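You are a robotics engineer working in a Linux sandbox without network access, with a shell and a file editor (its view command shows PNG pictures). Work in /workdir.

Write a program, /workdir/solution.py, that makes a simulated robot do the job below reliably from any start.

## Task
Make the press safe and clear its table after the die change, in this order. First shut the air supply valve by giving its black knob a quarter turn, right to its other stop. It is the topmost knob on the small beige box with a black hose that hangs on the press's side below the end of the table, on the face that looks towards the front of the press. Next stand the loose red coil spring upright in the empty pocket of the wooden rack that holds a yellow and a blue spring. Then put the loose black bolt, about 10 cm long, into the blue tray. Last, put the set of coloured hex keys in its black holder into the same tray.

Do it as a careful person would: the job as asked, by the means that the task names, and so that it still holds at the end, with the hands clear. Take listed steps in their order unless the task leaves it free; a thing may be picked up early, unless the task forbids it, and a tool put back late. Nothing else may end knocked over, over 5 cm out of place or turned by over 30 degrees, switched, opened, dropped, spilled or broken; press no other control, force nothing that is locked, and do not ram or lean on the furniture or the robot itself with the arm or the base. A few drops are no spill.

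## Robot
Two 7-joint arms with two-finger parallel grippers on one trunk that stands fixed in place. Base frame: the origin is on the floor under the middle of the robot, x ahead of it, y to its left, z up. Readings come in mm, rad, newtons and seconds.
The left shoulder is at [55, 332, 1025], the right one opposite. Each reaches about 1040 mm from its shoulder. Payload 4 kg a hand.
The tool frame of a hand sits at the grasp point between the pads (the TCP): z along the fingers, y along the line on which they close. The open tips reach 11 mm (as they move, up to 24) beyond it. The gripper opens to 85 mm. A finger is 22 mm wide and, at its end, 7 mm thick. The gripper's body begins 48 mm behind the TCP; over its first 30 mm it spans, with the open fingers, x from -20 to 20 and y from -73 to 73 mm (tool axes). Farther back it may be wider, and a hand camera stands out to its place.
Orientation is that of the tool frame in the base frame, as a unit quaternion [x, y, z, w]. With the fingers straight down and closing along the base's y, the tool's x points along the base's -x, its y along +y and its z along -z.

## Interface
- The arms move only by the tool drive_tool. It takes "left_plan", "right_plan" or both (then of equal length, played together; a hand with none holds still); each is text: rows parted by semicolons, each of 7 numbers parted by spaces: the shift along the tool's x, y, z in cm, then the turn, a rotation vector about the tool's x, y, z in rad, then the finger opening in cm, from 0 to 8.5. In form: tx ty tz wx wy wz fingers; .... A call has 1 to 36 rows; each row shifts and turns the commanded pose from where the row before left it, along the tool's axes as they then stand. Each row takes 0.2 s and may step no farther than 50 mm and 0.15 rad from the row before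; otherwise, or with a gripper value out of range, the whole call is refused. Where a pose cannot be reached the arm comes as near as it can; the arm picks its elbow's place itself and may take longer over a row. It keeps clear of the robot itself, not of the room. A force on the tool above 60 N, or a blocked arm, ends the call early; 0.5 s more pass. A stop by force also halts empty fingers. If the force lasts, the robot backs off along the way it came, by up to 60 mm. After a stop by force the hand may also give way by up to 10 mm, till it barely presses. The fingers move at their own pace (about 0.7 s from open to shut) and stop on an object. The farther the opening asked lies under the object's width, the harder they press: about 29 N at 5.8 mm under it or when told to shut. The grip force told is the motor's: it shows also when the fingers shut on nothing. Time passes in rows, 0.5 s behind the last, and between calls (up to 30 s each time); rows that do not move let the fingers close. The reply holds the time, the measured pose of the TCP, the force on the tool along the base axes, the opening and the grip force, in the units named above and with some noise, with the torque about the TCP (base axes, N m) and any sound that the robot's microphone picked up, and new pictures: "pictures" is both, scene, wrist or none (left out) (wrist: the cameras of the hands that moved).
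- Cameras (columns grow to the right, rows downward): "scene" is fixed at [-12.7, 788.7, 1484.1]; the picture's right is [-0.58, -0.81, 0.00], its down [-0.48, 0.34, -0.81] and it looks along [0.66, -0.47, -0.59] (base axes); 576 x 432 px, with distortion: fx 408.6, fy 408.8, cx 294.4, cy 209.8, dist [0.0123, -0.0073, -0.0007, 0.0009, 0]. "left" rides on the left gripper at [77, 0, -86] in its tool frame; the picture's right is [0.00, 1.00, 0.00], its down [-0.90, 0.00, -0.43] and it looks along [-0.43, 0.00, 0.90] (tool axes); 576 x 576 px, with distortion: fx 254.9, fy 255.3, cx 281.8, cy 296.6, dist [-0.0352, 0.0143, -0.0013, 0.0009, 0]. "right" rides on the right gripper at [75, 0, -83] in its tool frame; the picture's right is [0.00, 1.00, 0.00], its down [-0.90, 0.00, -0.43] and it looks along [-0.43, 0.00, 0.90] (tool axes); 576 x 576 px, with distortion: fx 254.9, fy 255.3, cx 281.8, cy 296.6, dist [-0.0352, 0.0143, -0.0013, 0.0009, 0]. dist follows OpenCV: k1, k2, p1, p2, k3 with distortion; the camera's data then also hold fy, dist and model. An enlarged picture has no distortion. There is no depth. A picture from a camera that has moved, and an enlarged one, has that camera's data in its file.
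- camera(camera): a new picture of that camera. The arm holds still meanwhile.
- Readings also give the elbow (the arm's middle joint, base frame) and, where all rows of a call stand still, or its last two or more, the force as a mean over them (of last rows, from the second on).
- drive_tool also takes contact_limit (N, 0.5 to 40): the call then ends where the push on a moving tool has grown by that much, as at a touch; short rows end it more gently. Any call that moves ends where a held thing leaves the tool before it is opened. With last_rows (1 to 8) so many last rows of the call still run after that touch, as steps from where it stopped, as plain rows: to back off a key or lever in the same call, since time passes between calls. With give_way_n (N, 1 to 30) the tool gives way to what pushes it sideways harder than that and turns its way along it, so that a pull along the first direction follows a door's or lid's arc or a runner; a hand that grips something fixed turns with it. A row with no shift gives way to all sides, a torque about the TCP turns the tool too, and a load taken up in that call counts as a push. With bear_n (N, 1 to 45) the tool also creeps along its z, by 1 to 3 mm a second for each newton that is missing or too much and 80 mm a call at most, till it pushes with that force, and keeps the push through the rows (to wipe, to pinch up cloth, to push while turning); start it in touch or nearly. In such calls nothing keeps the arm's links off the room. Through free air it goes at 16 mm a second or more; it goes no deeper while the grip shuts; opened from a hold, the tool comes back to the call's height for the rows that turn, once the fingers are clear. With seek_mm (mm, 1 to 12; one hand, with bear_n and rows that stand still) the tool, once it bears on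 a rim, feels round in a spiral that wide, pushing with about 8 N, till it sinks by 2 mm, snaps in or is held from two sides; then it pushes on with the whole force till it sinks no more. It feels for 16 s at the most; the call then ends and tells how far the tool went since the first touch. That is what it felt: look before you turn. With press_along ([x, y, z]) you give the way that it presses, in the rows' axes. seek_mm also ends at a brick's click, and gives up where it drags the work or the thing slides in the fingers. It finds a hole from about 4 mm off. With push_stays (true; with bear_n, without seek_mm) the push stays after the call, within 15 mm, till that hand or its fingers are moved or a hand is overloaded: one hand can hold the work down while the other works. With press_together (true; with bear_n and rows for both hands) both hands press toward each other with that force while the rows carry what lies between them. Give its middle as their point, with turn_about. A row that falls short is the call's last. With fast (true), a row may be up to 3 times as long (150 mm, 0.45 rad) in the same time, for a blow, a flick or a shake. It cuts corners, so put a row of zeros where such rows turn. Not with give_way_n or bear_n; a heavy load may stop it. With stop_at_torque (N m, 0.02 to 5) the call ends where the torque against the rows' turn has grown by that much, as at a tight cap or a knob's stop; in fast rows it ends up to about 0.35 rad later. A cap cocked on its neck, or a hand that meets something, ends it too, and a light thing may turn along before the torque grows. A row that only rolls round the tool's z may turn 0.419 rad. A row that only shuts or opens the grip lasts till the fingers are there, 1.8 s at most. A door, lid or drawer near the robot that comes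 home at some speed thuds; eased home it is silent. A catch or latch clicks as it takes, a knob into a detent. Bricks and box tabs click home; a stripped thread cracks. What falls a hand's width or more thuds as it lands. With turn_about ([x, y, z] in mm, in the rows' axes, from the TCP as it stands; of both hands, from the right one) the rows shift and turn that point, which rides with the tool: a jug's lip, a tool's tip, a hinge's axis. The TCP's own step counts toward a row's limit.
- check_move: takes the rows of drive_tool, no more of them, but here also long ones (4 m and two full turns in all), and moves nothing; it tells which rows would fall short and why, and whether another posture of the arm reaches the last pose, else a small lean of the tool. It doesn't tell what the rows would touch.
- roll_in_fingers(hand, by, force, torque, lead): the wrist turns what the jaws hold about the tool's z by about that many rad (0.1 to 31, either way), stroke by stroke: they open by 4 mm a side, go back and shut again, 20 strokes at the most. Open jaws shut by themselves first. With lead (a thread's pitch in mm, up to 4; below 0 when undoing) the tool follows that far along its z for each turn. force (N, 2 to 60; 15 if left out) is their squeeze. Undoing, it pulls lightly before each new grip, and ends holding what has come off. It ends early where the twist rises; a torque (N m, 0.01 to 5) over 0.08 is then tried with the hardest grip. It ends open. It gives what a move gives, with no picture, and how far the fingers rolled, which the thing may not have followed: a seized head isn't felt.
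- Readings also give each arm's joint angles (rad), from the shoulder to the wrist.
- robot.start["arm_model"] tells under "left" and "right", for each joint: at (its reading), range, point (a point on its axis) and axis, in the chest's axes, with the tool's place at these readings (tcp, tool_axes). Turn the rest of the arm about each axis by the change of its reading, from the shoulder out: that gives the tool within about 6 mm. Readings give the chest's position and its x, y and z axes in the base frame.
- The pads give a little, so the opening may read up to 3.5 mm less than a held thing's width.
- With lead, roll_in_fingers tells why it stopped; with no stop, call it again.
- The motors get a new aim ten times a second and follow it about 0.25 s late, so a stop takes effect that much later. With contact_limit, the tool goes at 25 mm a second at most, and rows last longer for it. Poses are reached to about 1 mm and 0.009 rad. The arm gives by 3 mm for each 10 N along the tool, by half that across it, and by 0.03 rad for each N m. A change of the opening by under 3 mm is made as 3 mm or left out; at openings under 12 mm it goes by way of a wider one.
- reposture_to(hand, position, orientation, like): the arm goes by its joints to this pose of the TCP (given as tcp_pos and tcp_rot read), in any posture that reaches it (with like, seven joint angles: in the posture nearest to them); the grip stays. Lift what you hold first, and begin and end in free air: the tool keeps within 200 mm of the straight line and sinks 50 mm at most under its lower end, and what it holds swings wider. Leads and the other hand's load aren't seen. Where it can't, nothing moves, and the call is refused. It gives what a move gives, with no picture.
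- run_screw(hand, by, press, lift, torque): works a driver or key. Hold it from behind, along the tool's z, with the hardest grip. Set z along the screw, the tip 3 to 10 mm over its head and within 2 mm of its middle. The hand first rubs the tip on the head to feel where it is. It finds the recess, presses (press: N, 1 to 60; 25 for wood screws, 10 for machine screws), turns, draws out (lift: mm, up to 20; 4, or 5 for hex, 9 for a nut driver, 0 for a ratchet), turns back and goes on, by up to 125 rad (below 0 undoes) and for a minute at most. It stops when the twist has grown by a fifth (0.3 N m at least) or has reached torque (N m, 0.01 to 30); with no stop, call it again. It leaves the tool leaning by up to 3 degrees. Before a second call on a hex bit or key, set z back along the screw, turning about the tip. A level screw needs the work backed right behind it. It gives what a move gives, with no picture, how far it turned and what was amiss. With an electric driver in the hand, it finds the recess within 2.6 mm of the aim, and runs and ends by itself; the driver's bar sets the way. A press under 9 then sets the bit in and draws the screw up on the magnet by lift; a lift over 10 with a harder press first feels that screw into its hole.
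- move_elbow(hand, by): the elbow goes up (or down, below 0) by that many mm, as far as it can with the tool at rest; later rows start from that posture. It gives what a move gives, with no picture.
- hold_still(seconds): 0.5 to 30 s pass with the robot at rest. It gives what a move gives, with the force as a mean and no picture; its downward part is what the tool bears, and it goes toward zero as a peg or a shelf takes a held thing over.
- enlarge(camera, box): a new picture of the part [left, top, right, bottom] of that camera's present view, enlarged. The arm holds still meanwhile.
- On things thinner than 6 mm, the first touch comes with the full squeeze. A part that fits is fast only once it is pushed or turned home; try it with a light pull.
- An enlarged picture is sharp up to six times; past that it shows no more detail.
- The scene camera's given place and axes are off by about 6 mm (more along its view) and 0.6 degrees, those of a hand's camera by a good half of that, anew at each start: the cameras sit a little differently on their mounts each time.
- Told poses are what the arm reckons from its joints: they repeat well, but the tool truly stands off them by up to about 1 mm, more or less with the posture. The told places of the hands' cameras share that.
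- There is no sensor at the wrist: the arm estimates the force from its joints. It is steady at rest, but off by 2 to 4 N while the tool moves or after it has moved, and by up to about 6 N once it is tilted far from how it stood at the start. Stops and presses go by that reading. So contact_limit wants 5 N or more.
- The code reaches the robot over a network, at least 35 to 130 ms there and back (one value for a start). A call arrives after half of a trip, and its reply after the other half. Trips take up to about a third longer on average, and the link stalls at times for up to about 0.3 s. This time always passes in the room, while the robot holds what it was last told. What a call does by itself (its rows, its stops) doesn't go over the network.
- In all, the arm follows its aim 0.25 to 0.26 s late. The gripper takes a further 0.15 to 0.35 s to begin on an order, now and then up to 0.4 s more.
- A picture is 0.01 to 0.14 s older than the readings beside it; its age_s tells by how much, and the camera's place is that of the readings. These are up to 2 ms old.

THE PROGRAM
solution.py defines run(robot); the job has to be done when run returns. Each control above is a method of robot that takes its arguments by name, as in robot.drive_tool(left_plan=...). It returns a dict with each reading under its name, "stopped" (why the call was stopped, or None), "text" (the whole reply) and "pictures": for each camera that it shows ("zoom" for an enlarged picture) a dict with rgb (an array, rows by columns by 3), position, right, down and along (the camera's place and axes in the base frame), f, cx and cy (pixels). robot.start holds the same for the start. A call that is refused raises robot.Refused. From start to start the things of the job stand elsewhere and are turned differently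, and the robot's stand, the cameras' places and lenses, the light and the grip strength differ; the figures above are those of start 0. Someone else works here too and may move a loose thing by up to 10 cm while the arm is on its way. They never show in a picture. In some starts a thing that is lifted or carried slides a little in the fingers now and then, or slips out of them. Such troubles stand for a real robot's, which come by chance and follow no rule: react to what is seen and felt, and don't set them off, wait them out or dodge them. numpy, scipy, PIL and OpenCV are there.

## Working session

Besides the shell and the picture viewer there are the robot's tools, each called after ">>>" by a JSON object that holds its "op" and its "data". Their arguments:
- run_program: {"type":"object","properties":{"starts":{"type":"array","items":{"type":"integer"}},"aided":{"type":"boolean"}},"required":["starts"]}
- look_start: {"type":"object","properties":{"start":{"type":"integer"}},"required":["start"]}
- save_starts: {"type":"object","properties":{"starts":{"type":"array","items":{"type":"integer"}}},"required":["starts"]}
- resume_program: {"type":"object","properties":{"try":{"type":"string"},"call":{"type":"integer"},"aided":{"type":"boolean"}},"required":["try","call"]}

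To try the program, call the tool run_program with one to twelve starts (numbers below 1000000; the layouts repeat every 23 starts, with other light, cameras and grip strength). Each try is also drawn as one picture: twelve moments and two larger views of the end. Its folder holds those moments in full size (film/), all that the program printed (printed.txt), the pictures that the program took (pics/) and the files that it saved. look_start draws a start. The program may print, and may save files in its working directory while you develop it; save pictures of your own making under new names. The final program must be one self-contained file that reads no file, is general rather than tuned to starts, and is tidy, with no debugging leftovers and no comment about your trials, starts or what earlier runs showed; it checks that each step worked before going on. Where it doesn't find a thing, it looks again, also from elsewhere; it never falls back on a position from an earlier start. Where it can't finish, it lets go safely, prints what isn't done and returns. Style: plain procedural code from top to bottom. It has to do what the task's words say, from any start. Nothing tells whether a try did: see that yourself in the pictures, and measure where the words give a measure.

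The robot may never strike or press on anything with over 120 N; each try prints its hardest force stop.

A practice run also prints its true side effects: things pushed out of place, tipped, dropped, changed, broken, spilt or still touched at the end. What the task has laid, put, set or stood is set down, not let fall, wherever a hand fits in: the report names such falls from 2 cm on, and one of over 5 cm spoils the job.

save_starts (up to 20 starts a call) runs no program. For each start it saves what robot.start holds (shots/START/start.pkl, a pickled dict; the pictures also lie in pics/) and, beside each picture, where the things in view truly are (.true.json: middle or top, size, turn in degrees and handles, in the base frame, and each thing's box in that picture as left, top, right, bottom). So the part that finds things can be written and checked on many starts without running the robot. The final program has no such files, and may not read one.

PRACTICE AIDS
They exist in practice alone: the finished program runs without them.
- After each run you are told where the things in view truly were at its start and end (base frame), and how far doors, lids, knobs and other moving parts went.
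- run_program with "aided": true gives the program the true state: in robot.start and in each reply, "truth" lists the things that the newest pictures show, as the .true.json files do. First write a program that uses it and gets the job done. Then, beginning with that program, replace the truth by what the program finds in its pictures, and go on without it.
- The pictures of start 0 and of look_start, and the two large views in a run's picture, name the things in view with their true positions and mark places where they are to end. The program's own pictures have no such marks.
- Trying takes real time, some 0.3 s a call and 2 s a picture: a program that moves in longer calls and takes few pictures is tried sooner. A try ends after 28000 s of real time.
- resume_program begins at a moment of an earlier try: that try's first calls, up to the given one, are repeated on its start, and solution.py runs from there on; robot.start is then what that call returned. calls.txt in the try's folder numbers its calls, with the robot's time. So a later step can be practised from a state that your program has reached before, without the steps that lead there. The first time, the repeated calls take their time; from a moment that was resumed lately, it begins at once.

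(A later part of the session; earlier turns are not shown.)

View /workdir/dev/t.png

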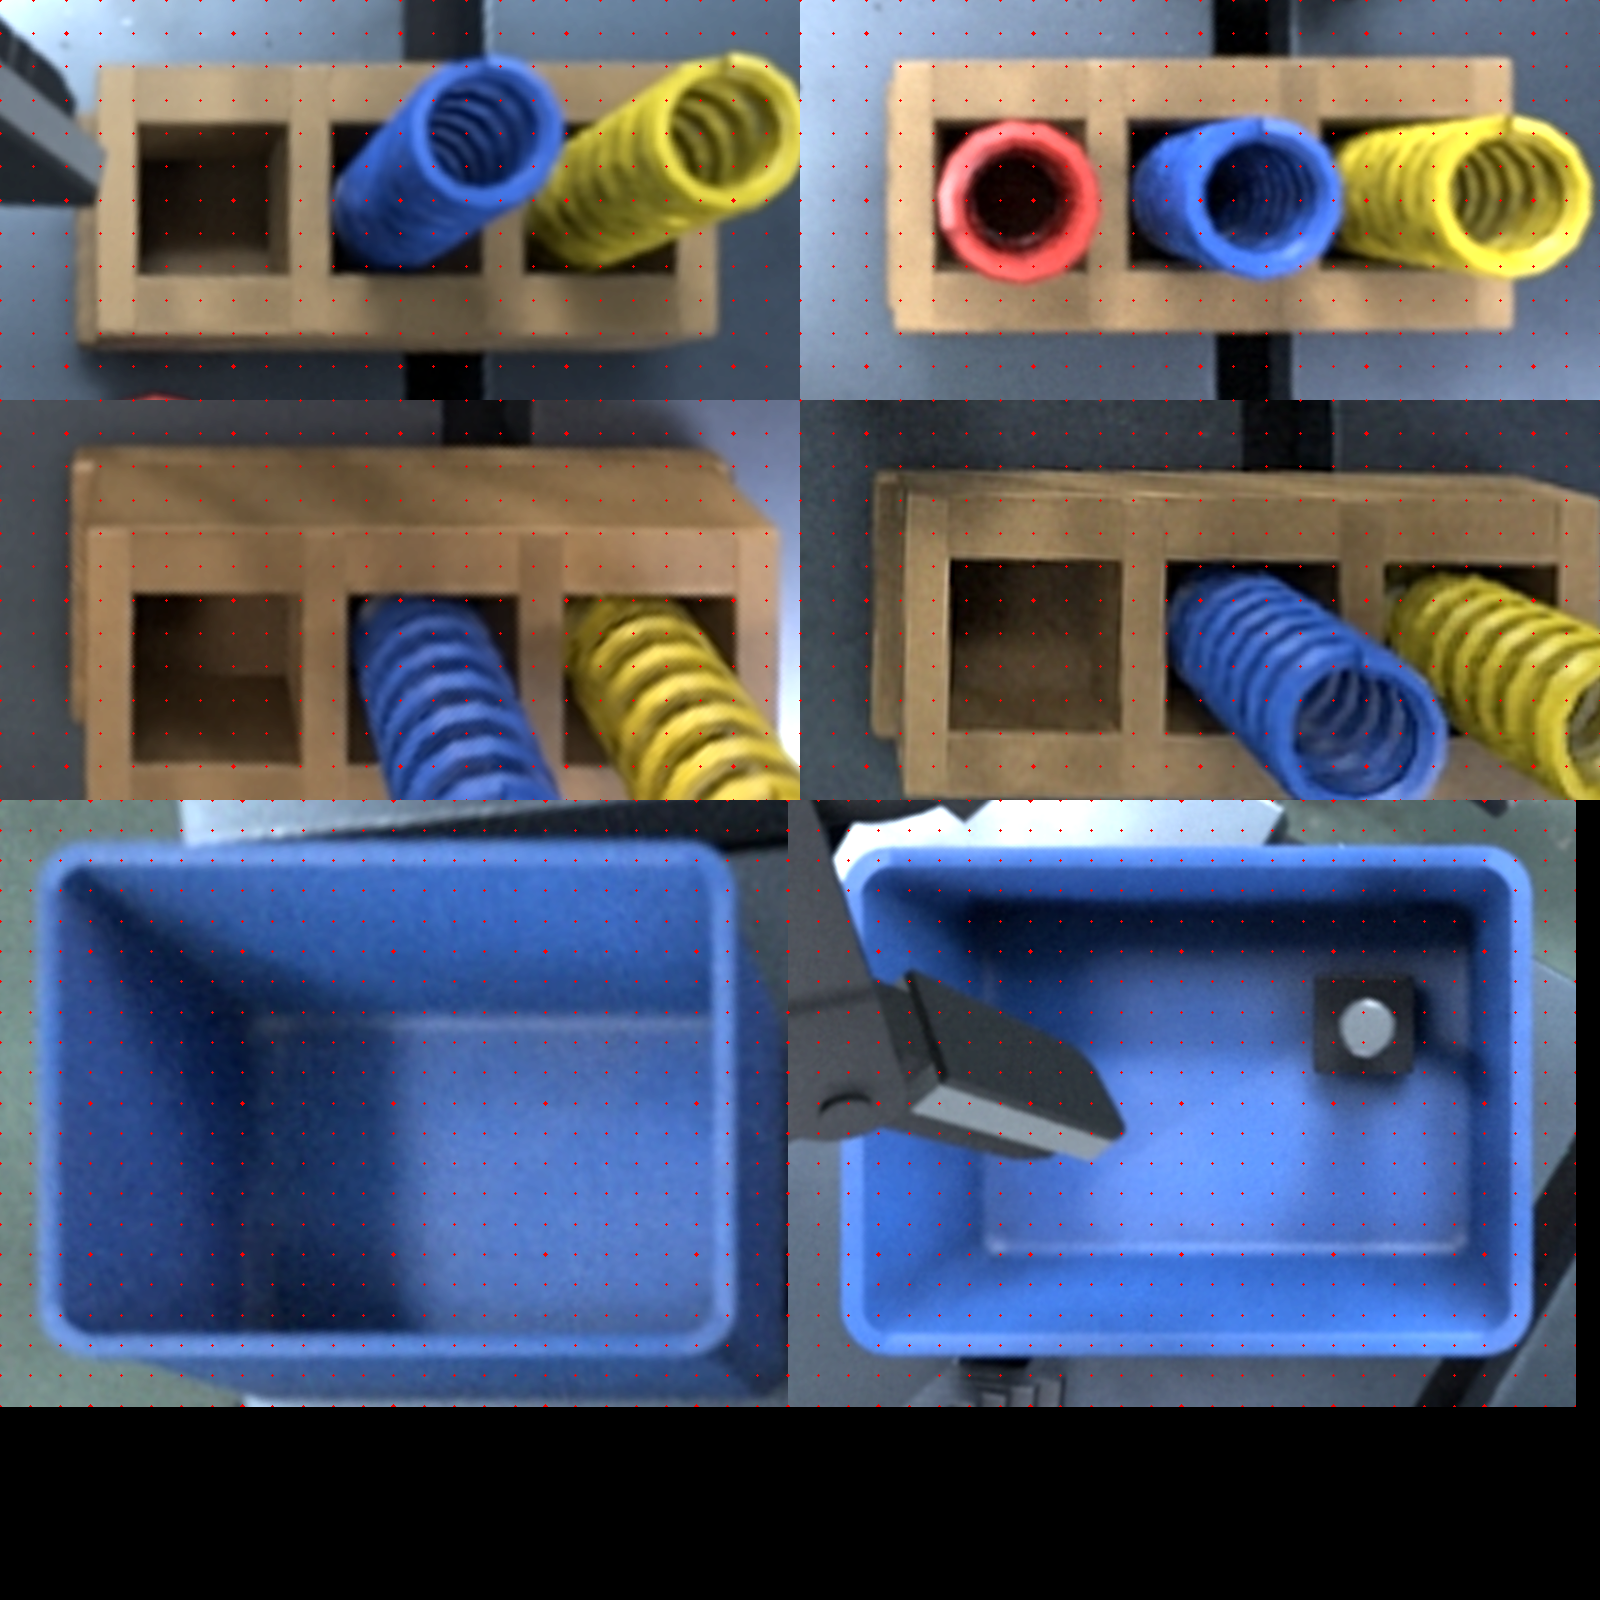

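```bash
cd /workdir/dev; ls; cat mk.sh; wc -l parts/*; cat parts/p0_head.py
```

```text
c1.py
c2.py
c3.py
c4.py
common.py
data.py
ds.py
kin.py
m0.png
m1.png
m2.png
m3.png
mk.sh
mont.py
mounts.pkl
o1.txt
o2.txt
off.py
ortho.py
parts
summ.py
t.png
t1.py
t10.py
t2.py
t3.py
t4.py
t5.py
t6.py
t7.py
t8.py
t9.py
tile.py
v1.py
vs.py
x1.py
x2.py
x3.py
x4.py
x5.py
x6.py
x7.py
x8.py
xlib.py
#!/bin/bash
# mk.sh vision-part [extra]
cd /workdir/dev; cat parts/p0_head.py parts/p1_motion.py parts/$1.py parts/p3_plan.py parts/p4_steps.py parts/dbg.py $2 > ../solution.py; python -m py_compile ../solution.py
   51 parts/dbg.py
  241 parts/p0_head.py
  237 parts/p1_motion.py
   23 parts/p2_truth.py
  160 parts/p2a_core.py
  292 parts/p3_plan.py
  280 parts/p4_steps.py
 1284 total
"""Shut the press's air valve, rack the red spring, and put the bolt and the hex keys into the tray.

Lengths are in mm. A pose is a 4 x 4 matrix in the robot's base frame. The press frame has its origin on the floor
under the valve's knob, x along the table away from its end, and y towards the front of the press.
"""
from itertools import product
from types import SimpleNamespace

import cv2
import numpy as np
from scipy import ndimage, optimize
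from scipy.spatial.transform import Rotation

HANDS = ("left", "right")
UPPER_ARM, FOREARM, WRIST_TO_TCP = 420.7, 314.4, 309.5
STRETCH = 729.0
KNUCKLE_HOLES = ((24.04, -63.9), (29.67, -57.3))
LAYERS = ("light", "red", "blue", "warm", "yellow")
BALL = np.array([corner / np.linalg.norm(corner) for corner in product((-1, 0, 1), repeat=3) if any(corner)])
LOOKOUT = np.array([0, -0.35, 0, 1.69, 0, 1.02, 0])

TABLE_Z = 900.0
SLOTS = (229.0, 419.0, 609.0)
KNOB_Z, KNOB_OPEN, KNOB_SHUT = 533.0, np.pi / 4, -np.pi / 4
RACK_SIZE = np.array([200.0, 82.0, 45.0])
POCKET_PITCH, POCKET_WIDTH, POCKET_FLOOR = 58.0, 44.0, 11.5
SPRING_RADIUS, SPRING_LENGTH = 19.5, 90.0
BOLT_RADIUS, BOLT_LENGTH, HEAD_WIDTH, HEAD_HEIGHT = 8.0, 100.0, 42.0, 18.0
KEYS_SIZE = np.array([105.0, 36.0, 28.0])
TRAY_SIZE = np.array([160.0, 220.0, 75.0])
TRAY_FLOOR = 4.0
RELEASE = 16.0
HOVER, NEAR = 130.0, 50.0
EASY = 7.5
# Spots on the table (x, y in the press frame) to look at one after the other, and from how far.
VANTAGES = ((270, -80, 430), (180, -300, 380), (220, 80, 380), (400, -100, 340), (150, -120, 330), (300, -450, 430))
# Sideways steps with which the spring is offered to its pocket.
NUDGES = ((0, 0), (3, 3), (-3, -3), (3, -3), (-3, 3), (6, 0), (-6, 0), (0, 6), (0, -6))

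# The press and what stands around it, as boxes (x0, x1, y0, y1, z0, z1) in the press frame.
FURNITURE = {
    "table": (20, 2500, -640, 200, 750, 900),
    "bed": (62, 2500, -640, 132, 0, 750),
    "studs": (100, 2500, -640, 200, 660, 750),
    "bracket": (-30, 20, 115, 165, 770, 850),
    "valve box": (-45, 62, -110, 0, 330, 590),
    "transformer": (-430, -60, -680, -130, 0, 710),
    "column": (50, 280, -950, -640, 0, 2500),
    "gusset": (90, 240, -660, -410, 1410, 1610),
    "crown": (90, 2500, -1000, -40, 1605, 3000),
    "slide": (155, 2500, -640, -55, 1475, 1610),
    "switch panel": (-220, 95, -1000, -620, 1190, 1900),
    "clamp": (495, 700, -280, -220, 900, 975),
    "die": (650, 2500, -640, -85, 900, 2500),
    "step block": (401, 459, -114, -66, 900, 935),
    "control desk": (130, 600, 800, 960, 0, 730),
    "pedestal": (-750, -380, 380, 850, 0, 390),
    "conveyor": (-3000, -300, -2000, -1000, 0, 900),
}
# The robot's own beam, column and mast, in the base frame.
TRUNK = ((-220, 165, -465, 465, 660, 740), (-90, 90, -90, 90, 0, 660), (-170, -30, -70, 70, 740, 1700))

state = SimpleNamespace()


class Trouble(Exception):
    """A step could not be done."""


# ---------------------------------------------------------------- geometry

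def make_pose(position=(0, 0, 0), rotation=np.eye(3)):
    position, rotation = np.asarray(position, float), np.asarray(rotation, float)
    pose = np.zeros(np.broadcast_shapes(position.shape[:-1], rotation.shape[:-2]) + (4, 4))
    pose[..., :3, :3], pose[..., :3, 3], pose[..., 3, 3] = rotation, position, 1
    return pose


def turn(axis, angle):
    """The rotation matrices for angles (rad) about the axis x, y or z."""
    angle = np.asarray(angle, float)
    vectors = angle.reshape(-1, 1) * np.eye(3)["xyz".index(axis)]
    return Rotation.from_rotvec(vectors).as_matrix().reshape(angle.shape + (3, 3))


def spin(axis, angle):
    return make_pose(rotation=turn(axis, angle))


def shift(x=0.0, y=0.0, z=0.0):
    return make_pose(np.stack(np.broadcast_arrays(x, y, z), -1))


def apply(pose, points):
    return np.asarray(points, float) @ np.swapaxes(pose[..., :3, :3], -1, -2) + (
        pose[..., None, :3, 3] if pose.ndim > 2 else pose[:3, 3])


def grid(*axes):
    return [values.ravel() for values in np.meshgrid(*axes, indexing="ij")]


def unit(vector):
    return vector / np.linalg.norm(vector, axis=-1, keepdims=True)


def heading(pose):
    return np.arctan2(pose[..., 1, 0], pose[..., 0, 0])


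def wrap(angle, period=2 * np.pi):
    return (angle + period / 2) % period - period / 2


def pointing(azimuth, tilt, roll=0.0):
    """The tool's axes with the fingers tilted from straight down towards an azimuth; unrolled, the camera is on top."""
    return turn("z", azimuth) @ turn("y", np.pi - np.asarray(tilt)) @ turn("z", np.pi + np.asarray(roll))


def between(poses, step, swing):
    """Poses along the straight way through the given ones, the first left out."""
    way = []
    for a, b in zip(poses[:-1], poses[1:]):
        move, rotation = b[:3, 3] - a[:3, 3], Rotation.from_matrix(a[:3, :3].T @ b[:3, :3]).as_rotvec()
        count = max(1, int(np.ceil(max(np.linalg.norm(move) / step, np.linalg.norm(rotation) / swing))))
        share = np.arange(1, count + 1)[:, None] / count
        way.append(make_pose(a[:3, 3] + share * move, a[:3, :3] @ Rotation.from_rotvec(share * rotation).as_matrix()))
    return np.concatenate(way)


# ---------------------------------------------------------------- shapes and clearance

def box(frame, limits, rounding=0.0):
    """A solid: its pose, its half sizes and the radius of its upright edges."""
    low, high = np.array(limits, float).reshape(3, 2).T
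    return frame @ make_pose((low + high) / 2), (high - low) / 2, rounding


def post(frame, radius, z0, z1):
    return box(frame, (-radius, radius, -radius, radius, z0, z1), radius)


def thing_solids(name, pose):
    """The solids of a loose thing, whose frame lies at the middle of its underside."""
    if name == "spring":
        return [post(pose, SPRING_RADIUS, 0, SPRING_LENGTH)]
    if name == "bolt":
        h = HEAD_WIDTH / 2
        return [post(pose, BOLT_RADIUS, 0, BOLT_LENGTH), box(pose, (-h, h, -h, h, 0, HEAD_HEIGHT))]
    if name == "keys":
        x, y, z = KEYS_SIZE
        return [box(pose, (-x / 2, x / 2, -y / 2, y / 2, 0, z))]
    if name == "rack":
        x, y, z = RACK_SIZE / (2, 2, 1)
        springs = [pose @ shift(k * POCKET_PITCH, 0, POCKET_FLOOR) for k in (0, 1)]
        return [box(pose, (-x, x, -y, y, 0, z))] + [post(at, SPRING_RADIUS + 2, 0, SPRING_LENGTH) for at in springs]
    x, y, z = TRAY_SIZE / (2, 2, 1)
    return [box(pose, limits) for limits in (
        (-x, -x + 9, -y, y, 0, z), (x - 9, x, -y, y, 0, z), (-x, x, -y, -y + 9, 0, z), (-x, x, y - 9, y, 0, z),
        (-x, x, -y, y, 0, TRAY_FLOOR))]


def room_solids(without=(), things=None):
    """Everything that a hand has to keep clear of, apart from the named things."""
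    solids = [box(np.eye(4), limits) for limits in TRUNK]
    if state.press is not None:
        solids += [box(state.press, limits) for name, limits in FURNITURE.items() if name not in without]
    for name, pose in (state.things if things is None else things).items():
        if name not in without:
            solids += thing_solids(name, pose)
    return solids


def distance(points, solid):
    pose, half, rounding = solid
    x, y, z = np.moveaxis(np.abs((points - pose[:3, 3]) @ pose[:3, :3]) - half, -1, 0)
    x, y = x + rounding, y + rounding
    side = np.hypot(np.maximum(x, 0), np.maximum(y, 0)) + np.minimum(np.maximum(x, y), 0) - rounding
    return np.hypot(np.maximum(side, 0), np.maximum(z, 0)) + np.minimum(np.maximum(side, z), 0)


def clearance(centres, radii, solids, enough=80.0):
    """The least gap between each set of balls and the solids."""
    gaps = np.full(centres.shape[:-2], enough)
    middle = centres.mean(-2)
    extent = (np.linalg.norm(centres - middle[..., None, :], axis=-1) + radii).max(-1)
    for solid in solids:
        near = distance(middle, solid) - extent < gaps
        gaps[near] = np.minimum(gaps[near], (distance(centres[near], solid) - radii).min(-1))
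    return gaps


def finger_tip(width):
    """How far the tips reach beyond the TCP at an opening."""
    return np.sqrt(57.15 ** 2 - (width / 2 - 5.1) ** 2) - 32.2


def hand_balls(width):
    """Balls (x, y, z, radius) in the tool frame that fill the gripper with its camera."""
    inner, tip = width / 2, finger_tip(width)
    knuckle = np.array([np.interp(width, (0, 40, 85), (56, 62, 65)), np.interp(width, (0, 40, 85), (-68, -80, -92))])
    finger = [(x, inner + 3.5, tip - 3.5, 3.5) for x in (-8, 0, 8)]
    finger += [(x, inner + 6.5, tip - z, 6.5) for x in (-5, 5) for z in (13, 23, 33)]
    finger += [(x, inner + 8, tip - 45, 7) for x in (-13, 13)]
    finger += [(x, y, z, 8) for x in (-6, 6) for y, z in np.linspace((inner + 25, tip - 47), knuckle, 5)]
    finger += [(x, y, z, 7) for x in (-13, 13) for y, z in np.linspace((inner + 8, tip - 45), (13, -76), 4)[1:]]
    finger += [(0, 14, -68, 20), (0, 24, -84, 20)]
    balls = finger + [(x, -y, z, r) for x, y, z, r in finger]
    balls += [(x, y, -112, 14) for x, y in 25 * turn("z", np.arange(10) * np.pi / 5)[:, :2, 0]]
    balls += [(0, 0, z, 41) for z in (-135, -160, -190, -220)]
    balls += [(81, 0, -100, 22), (55, 0, -116, 9), (-44, 0, -97, 17), (-44, 0, -112, 17)]
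    balls += [(x, y, -153, 15) for x in (45, 64) for y in (-34, -12, 12, 34)]
    return np.array(balls)


def thing_balls(name):
    """Balls that fill a loose thing, in its own frame."""
    if name == "spring":
        return np.array([(0, 0, z, SPRING_RADIUS) for z in np.linspace(15, SPRING_LENGTH - 15, 5)]
                        + [(x, y, z, 5) for x, y in 14.5 * turn("z", np.arange(8) * np.pi / 4)[:, :2, 0]
                           for z in (5, SPRING_LENGTH - 5)])
    if name == "bolt":
        return np.array([(0, 0, z, BOLT_RADIUS) for z in np.linspace(20, BOLT_LENGTH - 9, 6)]
                        + [(x, y, 9, 9) for x, y in product((-14, 0, 14), repeat=2)])
    if name == "tray":
        x, y = TRAY_SIZE[:2] / 2 - 10
        rim = [(a, b) for a in np.linspace(-x, x, 9) for b in np.linspace(-y, y, 12) if abs(a) == x or abs(b) == y]
        return np.array([(a, b, z, r) for a, b in rim for z, r in ((25, 5), (65, 10))])
    return np.array([(x, y, z, 8) for x in np.linspace(-46, 46, 8) for y in (-11, 11) for z in (8, 20)])


def middle(name, pose):
    length = {"spring": SPRING_LENGTH, "bolt": BOLT_LENGTH, "keys": KEYS_SIZE[2], "tray": TRAY_SIZE[2], "rack": RACK_SIZE[2]}
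    return pose[..., :3, 3] + pose[..., :3, 2] * length[name] / 2


def balls_gap(poses, balls, solids, enough=80.0):
    poses = np.reshape(poses, (-1, 4, 4))
    return clearance(apply(poses, balls[:, :3]), balls[:, 3], solids, enough)
```

```bash
cd /workdir/dev; cat parts/p1_motion.py; cat parts/p2a_core.py; cat parts/p2_truth.py
```

```text
# ---------------------------------------------------------------- the arms' kinematics

def forward(hand, joints):
    """The tool poses, and the joints' points and axes, for rows of joint angles."""
    model = state.robot.start["arm_model"][hand]
    joints = np.atleast_2d(joints)
    frame = np.broadcast_to(state.chest, (len(joints), 4, 4))
    points, axes = [], []
    for point, axis, change in zip(np.array(model["point"]), unit(np.array(model["axis"])), (joints - model["at"]).T):
        points.append(frame[:, :3, :3] @ point + frame[:, :3, 3])
        axes.append(frame[:, :3, :3] @ axis)
        rotation = Rotation.from_rotvec(change[:, None] * axis).as_matrix()
        frame = frame @ make_pose(point - rotation @ point, rotation)
    tool = make_pose(model["tcp"], Rotation.from_matrix(np.transpose(model["tool_axes"])).as_matrix())
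    return frame @ tool, np.stack(points, 1), np.stack(axes, 1)


def joint_range(hand):
    return np.array(state.robot.start["arm_model"][hand]["range"]).T


def shoulder(hand):
    points = state.robot.start["arm_model"][hand]["point"]
    return apply(state.chest, [points[0][0], points[0][1], points[1][2]])


def stretch(hand, poses):
    """How far the wrist is from the shoulder."""
    return np.linalg.norm(poses[..., :3, 3] - WRIST_TO_TCP * poses[..., :3, 2] - shoulder(hand), axis=-1)


def converge(hand, joints, pose):
    """Move rows of joint angles to a pose by the least change. Gives the angles and what is left of the error."""
    low, high = joint_range(hand)
    for _ in range(12):
        tool, points, axes = forward(hand, joints)
        twist = Rotation.from_matrix(pose[:3, :3] @ np.swapaxes(tool[:, :3, :3], 1, 2)).as_rotvec()
        error = np.hstack([pose[:3, 3] - tool[:, :3, 3], 300 * twist])
        if np.abs(error).max() < 0.3:
            break
        slope = np.concatenate([np.cross(axes, tool[:, None, :3, 3] - points), 300 * axes], 2)
        change = (slope @ np.linalg.solve(np.swapaxes(slope, 1, 2) @ slope + 50 * np.eye(6), error[..., None]))[..., 0]
        joints = np.clip(joints + change / np.maximum(1, np.abs(change).max(1, keepdims=True) / 0.3), low, high)
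    return joints, np.linalg.norm(error, axis=1)


def postures(hand, pose):
    """Joint angles that reach a pose, for several swings of the elbow and both bends of the wrist."""
    reach = pose[:3, 3] - WRIST_TO_TCP * pose[:3, 2] - shoulder(hand)
    length, side = np.linalg.norm(reach), 1 if hand == "left" else -1
    if not 260 < length < UPPER_ARM + FOREARM - 2:
        return np.zeros((0, 7))
    along = reach / length
    across = unit(np.cross(along, (0, 0, 1)))
    bend = np.arccos((UPPER_ARM ** 2 + length ** 2 - FOREARM ** 2) / (2 * UPPER_ARM * length))
    found = []
    for swing in (0, -0.35, 0.35, -0.7, 0.7):
        upper = np.cos(bend) * along + np.sin(bend) * (np.cos(swing) * np.cross(across, along) + np.sin(swing) * across)
        fore = unit(reach - UPPER_ARM * upper)
        hinge = unit(np.cross(upper, fore))
        a = np.column_stack([np.cross(hinge, upper), hinge, upper])
        b = np.column_stack([np.cross(hinge, fore), hinge, fore]).T @ pose[:3, :3] * (-1, -1, 1)
        for lean, flip in product((1, -1), repeat=2):
            angles = [[np.arctan2(s * m[1, 2], s * m[0, 2]), s * np.arccos(np.clip(m[2, 2], -1, 1)),
                       np.arctan2(s * m[2, 1], -s * m[2, 0])] for m, s in ((a, lean), (b, flip))]
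            found.append(np.r_[angles[0], np.arccos(upper @ fore), angles[1]] * (-side, 1, side, 1, side, 1, side))
    low, high = joint_range(hand)
    found = np.array([q for q in found if np.all((q > low) & (q < high)) and abs(q[0]) < 2.2]).reshape(-1, 7)
    if not len(found):
        return found
    found, error = converge(hand, found, pose)
    return found[error < 1]


def follow(hand, joints, poses):
    """The joint angles on the straight way through the poses for each first posture, and the worst miss of each."""
    tracks, misses = [np.atleast_2d(joints)], 0
    for pose in between(poses, 40, 0.15):
        joints, error = converge(hand, tracks[-1], pose)
        tracks.append(joints)
        misses = np.maximum(misses, error)
    return np.stack(tracks, 1), misses


def arm_balls(points):
    """The centres and radii of balls that fill the links, given the joints' points."""
    upper = np.linspace(points[:, 1], points[:, 3], 7, axis=1)[:, 2:]
    fore = np.linspace(points[:, 3], points[:, 5], 6, axis=1)[:, 1:]
    wrist = (0.7 * points[:, 5] + 0.3 * points[:, 6])[:, None]
    return np.concatenate([upper, fore, wrist], 1), np.array([55, 55, 55, 58, 66, 58, 50, 50, 50, 56, 48.0])


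def other_hand(hand):
    return HANDS[1 - HANDS.index(hand)]


def other_arm(hand):
    other = other_hand(hand)
    tool, points, _ = forward(other, joints_of(other))
    centres, radii = arm_balls(points)
    solids = [post(make_pose(centre), radius, -radius, radius) for centre, radius in zip(centres[0], radii)]
    return solids + [box(tool[0], (-60, 100, -76, 76, -260, 25)), post(make_pose(shoulder(other)), 65, -290, 65)]


def arm_gap(hand, joints, solids, balls=None):
    """The least gap to the solids for rows of joint angles: of the links, and of balls that ride with the tool."""
    tool, points, _ = forward(hand, joints)
    gaps = clearance(*arm_balls(points), solids)
    return gaps if balls is None else np.minimum(gaps, balls_gap(tool, balls, solids))


def best_posture(hand, poses, solids, joints=None):
    """A posture for the first pose from which the arm can follow them all with its links clear, or None."""
    joints = postures(hand, poses[0]) if joints is None else np.atleast_2d(joints)
    if not len(joints):
        return None
    tracks, misses = follow(hand, joints, poses)
    low, high = joint_range(hand)
    spare = np.minimum(tracks - low, high - tracks).min((1, 2))
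    gaps = arm_gap(hand, tracks.reshape(-1, 7), solids).reshape(len(joints), -1).min(1)
    cost = (0.3 * np.linalg.norm(joints - joints_of(hand), axis=1) + np.abs(np.diff(tracks, axis=1)).max(2).sum(1)
            + 0.5 * np.abs(joints[:, 2]) - 6 * np.minimum(spare, 0.3) - gaps / 25)
    cost[(misses > 2) | (gaps < 12) | (spare < 0.03)] = np.inf
    return joints[np.argmin(cost)] if np.isfinite(cost.min()) else None


def route(hand, goal, solids, balls):
    """Joint angles that lead from the present posture to the goal, bent round the solids, or None."""
    start, (low, high) = joints_of(hand), joint_range(hand)
    wanted = min(45, arm_gap(hand, [start, goal], solids, balls).min() - 3)
    best, shares = np.linspace(start, goal, 4), np.linspace(0, 1, 9)[1:, None]
    for spread in (0, 0.2, 0.5, 0.4, 0.3, 0.2, 0.6, 0.4, 0.3, 0.2, 0.1, 0.8, 0.5, 0.3, 0.2, 0.1):
        trials = np.repeat(best[None], 40 if spread else 1, 0)
        bends = state.random.normal(size=(len(trials) - 1, 1, 7)) + 0.6 * state.random.normal(size=trials[1:, 1:3].shape)
        trials[1:, 1:3] = np.clip(trials[1:, 1:3] + spread * bends, low + 0.05, high - 0.05)
        steps = np.diff(trials, axis=1)
        samples = trials[:, :-1, None] + shares * steps[:, :, None]
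        gaps = arm_gap(hand, samples.reshape(-1, 7), solids, balls).reshape(len(trials), -1)
        lack = np.maximum(wanted - gaps, 0)
        choice = np.argmin(lack.sum(1) + 10 * np.linalg.norm(steps, axis=2).sum(1))
        best = trials[choice]
        if not lack[choice].any():
            break
    if lack[choice].max() > wanted / 2 and lack[choice].max() > 2:
        return None
    return best if spread else best[[0, -1]]


# ---------------------------------------------------------------- moving

def call(control, **arguments):
    """Use a control of the robot and keep its readings."""
    reply = getattr(state.robot, control)(**arguments)
    state.reading.update({key: value for key, value in reply.items() if key.startswith(HANDS)})
    return reply


def tool_pose(hand):
    return make_pose(state.reading[hand + "_tcp_pos"], Rotation.from_quat(state.reading[hand + "_tcp_rot"]).as_matrix())


def joints_of(hand):
    return np.array(state.reading[hand + "_joint angles"], float)


def opening(hand):
    return state.reading[hand + "_width"]


def drive(hand, poses, width=None, step=40.0, swing=0.12, **options):
    """Move the tool straight through the poses, by so much a row. Gives the reason for an early stop, or None."""
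    if width is not None:
        state.width[hand] = float(np.clip(width, 0, 85))
    way = np.concatenate([[tool_pose(hand)], between([tool_pose(hand), *poses], step, swing)])
    moves = np.linalg.inv(way[:-1]) @ way[1:]
    rows = np.column_stack([moves[:, :3, 3] / 10, Rotation.from_matrix(moves[:, :3, :3]).as_rotvec(),
                            np.full(len(moves), state.width[hand] / 10)])
    for first in range(0, len(rows), 36):
        plan = "; ".join(" ".join(f"{value:.4f}" for value in row) for row in rows[first:first + 36])
        reply = call("drive_tool", **{hand + "_plan": plan}, **options)
        if reply["stopped"]:
            return reply["stopped"]
    return None


def set_fingers(hand, width):
    """Open or shut the fingers where the hand stands. Gives the opening that they come to."""
    drive(hand, [tool_pose(hand)], width)
    return opening(hand)


def travel(hand, goal, balls=None):
    """Take the arm through free air to a posture."""
    balls = hand_balls(opening(hand)) if balls is None else balls
    for _ in range(4):
        way = route(hand, goal, room_solids() + other_arm(hand), balls)
        if way is None:
            continue
        hops = [q for a, b in zip(way[:-1], way[1:])
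                for q in np.linspace(a, b, 2 + int(np.abs((b - a) * (1.5, 1.5, 1, 1, 1, 1, 0.5)).max() / 0.9))[1:]]
        try:
            for joints, pose in zip(hops, forward(hand, hops)[0]):
                if call("reposture_to", hand=hand, position=pose[:3, 3].tolist(), like=joints.tolist(),
                        orientation=Rotation.from_matrix(pose[:3, :3]).as_quat().tolist())["stopped"]:
                    raise Trouble(f"the {hand} arm was stopped on its way")
            return
        except state.robot.Refused:
            continue
    raise Trouble(f"the {hand} arm found no clear way")


def park(hand):
    if np.abs(joints_of(hand) - LOOKOUT).max() > 0.1:
        travel(hand, LOOKOUT)


def bring(hand, joints, width):
    """Park the other hand, set this one's fingers and take it to a posture."""
    park(other_hand(hand))
    state.busy = hand
    if abs(opening(hand) - width) > 2:
        set_fingers(hand, width)
    travel(hand, joints)


def begin(robot):
    start = robot.start
    state.robot, state.random = robot, np.random.default_rng(0)
    state.reading = {key: value for key, value in start.items() if key.startswith(HANDS)}
    state.chest = make_pose(start["chest position"], np.transpose(start["chest axes"]))
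    state.width = {hand: min(opening(hand), 85.0) for hand in HANDS}
    state.mount = {hand: np.zeros(3) for hand in HANDS}
    state.press, state.things, state.busy, state.tray_home = None, {}, None, None




# ---------------------------------------------------------------- outlines

def oblong(x, y, corner=0.0):
    """The corners of a rectangle with these half sizes, anticlockwise; rounded ones are given by three points."""
    angles = np.radians([a + 90 * k for k in range(4) for a in ((0, 45, 90) if corner else (45,))])
    signs = np.repeat([(1, 1), (-1, 1), (-1, -1), (1, -1)], 3 if corner else 1, 0)
    return signs * (x - corner, y - corner) + corner * turn("z", angles)[:, :2, 0]


def circle(radius):
    return radius * turn("z", np.arange(12) * np.pi / 6)[:, :2, 0]


def raised(ring, z):
    return np.column_stack([ring, np.full(len(ring), z)])


def edges(starts, ends, left, right, layer, weight, spacing):
    """Rows of samples along edges: place, stride, the normals of the faces to the left and right, layer and weight."""
    rows = []
    for a, b, first, second in zip(starts, ends, *np.broadcast_arrays(left, right, starts)[:2]):
        count = max(1, round(np.linalg.norm(b - a) / spacing))
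        rows += [np.r_[a + (b - a) * (k + 0.5) / count, (b - a) / count, first, second, LAYERS.index(layer), weight]
                 for k in range(count)]
    return np.array(rows)


def patch(ring, z, layer, weight=1.0, spacing=12.0):
    """The outline of a level patch that is stronger in a layer than its surroundings (weaker, for a weight below 0)."""
    corners = raised(ring, z)
    return edges(corners, np.roll(corners, -1, 0), (0, 0, 1), (0, 0, 0), layer, weight, spacing)


def prism(ring, z0, z1, layer, weight=1.0, spacing=12.0, top=None):
    """The outline of an upright body, from whichever side it is seen."""
    low, high = raised(ring, z0), raised(ring if top is None else top, z1)
    next_low, next_high = np.roll(low, -1, 0), np.roll(high, -1, 0)
    sides = np.cross(next_low - low, high - low)
    return np.vstack([edges(high, next_high, (0, 0, 1), sides, layer, weight, spacing),
                      edges(next_low, low, (0, 0, -1), sides, layer, weight, spacing),
                      edges(next_low, next_high, sides, np.roll(sides, -1, 0), layer, weight, spacing)])


def placed(pose, outline):
    vectors = outline[:, 3:12].reshape(-1, 3) @ pose[:3, :3].T
    return np.hstack([apply(pose, outline[:, :3]), vectors.reshape(-1, 9), outline[:, 12:]])


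# ---------------------------------------------------------------- pictures

def colour_layers(rgb):
    """How light, and how much of each telling colour, every pixel is."""
    logs = np.log(cv2.GaussianBlur(rgb.astype(np.float32), (0, 0), 0.6) + 6)
    a, b = logs[..., 0] - logs[..., 1], logs[..., 2] - logs[..., 1]
    red, blue, warm, yellow = np.clip([(a + b / 2 - 0.2) / 0.5, (b - a - 0.4) / 0.55, (a - b + 0.1) / 0.5, (-b - 1.5 * a - 0.2) / 0.3], 0, 1)
    return np.array([1.5 * logs.mean(2), red, blue, warm * (1 - red), yellow], np.float32)


def project(view, points):
    """The pixels and the depths of points in the camera's frame."""
    depth = np.maximum(points[..., 2], 1)
    return points[..., :2] / depth[..., None] * view.focal + view.centre, depth


def make_view(hand, picture):
    focal, centre = np.array([picture["f"], picture.get("fy", picture["f"])]), np.array([picture["cx"], picture["cy"]])
    lens = np.vstack([np.column_stack([np.diag(focal), centre]), (0, 0, 1)])
    rgb = cv2.undistort(picture["rgb"], lens, np.array(picture.get("dist", np.zeros(5)), float))
    place = picture["position"] + tool_pose(hand)[:3, :3] @ state.mount[hand]
    camera = make_pose(place, np.transpose([picture[axis] for axis in ("right", "down", "along")]))
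    view = SimpleNamespace(hand=hand, tool=tool_pose(hand), camera=camera, focal=focal, centre=centre, layers=colour_layers(rgb),
                           clear=np.full(rgb.shape[:2], 1e5, np.float32))
    balls = hand_balls(opening(hand))
    for *place, radius in balls[(balls[:, 0] < 30) & (balls[:, 2] > -100)]:
        corners = apply(np.linalg.inv(camera) @ view.tool, place + radius * BALL)
        cv2.fillConvexPoly(view.clear, cv2.convexHull(project(view, corners)[0].clip(-3000, 3000).astype(np.int32)), 0)
    return view


def look(hand):
    return make_view(hand, call("camera", camera=hand)["pictures"][hand])


def behind(view, solids):
    """The view with what lies behind these solids marked as hidden."""
    rows, columns = view.clear.shape
    rays = np.dstack([(np.dstack(np.meshgrid(np.arange(columns), np.arange(rows))) - view.centre) / view.focal, np.ones((rows, columns))])
    clear = view.clear.copy()
    for pose, half, _ in solids:
        eye = np.linalg.inv(pose) @ view.camera
        crossings = (np.stack([-half, half]) - eye[:3, 3])[:, None, None] / (rays[::3, ::3] @ eye[:3, :3].T + 1e-9)
        enter, leave = crossings.min(0).max(-1), crossings.max(0).min(-1)
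        depth = np.where((enter < leave) & (enter > 0), enter + 4, 1e5).astype(np.float32)
        clear = np.minimum(clear, cv2.resize(depth, (columns, rows), interpolation=cv2.INTER_NEAREST))
    return SimpleNamespace(**{**vars(view), "clear": clear})


def agreement(view, outline, poses, reach):
    """For each pose: how well the picture shows the outline's edges that are in sight, and what share of them is.
    The two sides of an edge are compared at reach (mm) from it."""
    seen = np.linalg.inv(view.camera) @ poses.reshape(-1, 4, 4)
    rows, columns = view.clear.shape
    blur = 0.5 * reach * view.focal[0] / np.median(np.linalg.norm(seen[:, :3, 3], axis=1))
    layers = np.vstack([cv2.GaussianBlur(layer, (0, 0), blur) if blur > 0.7 else layer for layer in view.layers])
    point, stride, left, right, layer, weight = np.split(outline, (3, 6, 9, 12, 13), 1)
    results = []
    for part in np.array_split(seen, 1 + len(seen) * len(outline) // 400000):
        eye = np.linalg.inv(part)[:, :3, 3]
        side = 1 * (eye @ left.T > np.sum(left * point, 1)) - (eye @ right.T > np.sum(right * point, 1))
        pixel, depth = project(view, apply(part, point))
        along = project(view, apply(part, point + stride / 10))[0] - pixel
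        length = np.hypot(along[..., 0], along[..., 1]) + 1e-9
        step = along[..., ::-1] * (1, -1) * (np.maximum(reach * view.focal[0] / depth, 1.2) / length)[..., None]
        inner, outer = (cv2.remap(layers, ((pixel + sign * step).clip(0, (columns - 1, rows - 1)) + layer * (0, rows)).astype(np.float32),
                                  None, cv2.INTER_LINEAR) for sign in (1, -1))
        contrast = (inner - outer) * side * np.sign(weight.T)
        visible = cv2.remap(view.clear, pixel.astype(np.float32), None, cv2.INTER_NEAREST) > depth
        share = np.abs(side * weight.T) * length * depth
        share *= visible / (share.sum(1, keepdims=True) + 1e-9)
        results.append([np.sum(share * contrast / (np.abs(contrast) + 0.4), 1) / (share.sum(1) + 1e-9), share.sum(1)])
    return np.hstack(results).reshape(2, *poses.shape[:-2])


def merit(views, outline, poses, reach):
    """One figure for the agreement in all views, in which hidden edges count as faint ones."""
    results = [agreement(view, outline, poses, reach) for view in views]
    return np.mean([quality * share + 0.12 * (1 - share) for quality, share in results], 0)


def fit(views, outline, poses, freedom, reach, finest=0.8):
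    """The pose, at or near one of those given, in which the outline agrees best with the views. Freedom tells how
    far it may shift along and turn about its own axes, for each mm of the search."""
    scores, kept = merit(views, outline, poses, reach), []
    while len(kept) < 10 and np.isfinite(scores.max()):
        kept.append(poses[np.argmax(scores)])
        scores[np.linalg.norm((poses - kept[-1])[:, :3] * (40, 40, 40, 1), axis=(1, 2)) < 2.5 * reach] = -np.inf
    poses = np.array(kept)
    while reach > finest / 5:
        steps = state.random.normal(size=(len(poses), 40 + 200 // len(poses), 6)) * freedom * 0.6 * reach
        steps[:, 0] = 0
        turns = Rotation.from_rotvec(steps[..., 3:].reshape(-1, 3)).as_matrix().reshape(*steps.shape[:2], 3, 3)
        trials = poses[:, None] @ make_pose(steps[..., :3], turns)
        scores = merit(views, outline, trials, max(reach, finest))
        order = np.argsort(-scores.max(1))[:10 if reach > 3 * finest else 3 if reach > finest else 1]
        poses, reach = trials[order, scores[order].argmax(1)], 0.72 * reach
    return poses[0]


def calibrate(view):
    """Find how the camera sits on its mount, from the four holes in the knuckles of the open fingers."""
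    holes = np.vstack([patch(circle(1.05) + (side * y, z), 0, "light", -1) for side in (1, -1) for y, z in KNUCKLE_HOLES])
    plate = view.tool @ make_pose((19.5, 0, 0), [(0, 0, 1), (1, 0, 0), (0, 1, 0)])
    view = SimpleNamespace(**{**vars(view), "clear": np.full_like(view.clear, 1e5)})
    holes, plate = placed(shift(y=60), holes), plate @ shift(y=-60)
    found = fit([view], holes, plate @ shift(*grid(*[np.arange(-8, 8.1, 0.8)] * 3)), (1, 1, 1, 0, 0, 0), 1.0, 0.3)
    state.quality = agreement(view, holes, found, 0.4)
    if agreement(view, holes, found, 0.4)[0] > 0.25:
        state.mount[view.hand] = state.mount[view.hand] + (plate - found)[:3, 3] @ view.tool[:3, :3]


# ---- development stand-in for the vision
def look(hand):
    r=call('camera',camera=hand)
    return SimpleNamespace(hand=hand,truth=r['truth'])
def find_press(views):
    for v in views:
        if any(t['name']=='free spring pocket' for t in v.truth): return truth_press(v.truth)
    return truth_press(state.robot.start['truth'])
def find_knob(view,guess):
    for t in view.truth:
        if t['name']=='air supply valve': return make_pose(t['pivot'],state.press[:3,:3]),np.radians(t['now'])
def locate(name,view,guess=None):
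    p=truth_things(view.truth).get(name)
    if p is None or guess is None or not stands_on_base(p): return p
    period={'spring':1e-6,'bolt':np.pi/2,'keys':np.pi,'tray':np.pi,'rack':2*np.pi}[name]
    d=heading(guess)-heading(p)
    return p@spin('z',d-wrap(d,period))
def stands_on_base(p): return p[2,2]>0.9
def held_pose(view,guess):
    p=locate('spring',view,guess)
    return guess if p is None else p
```

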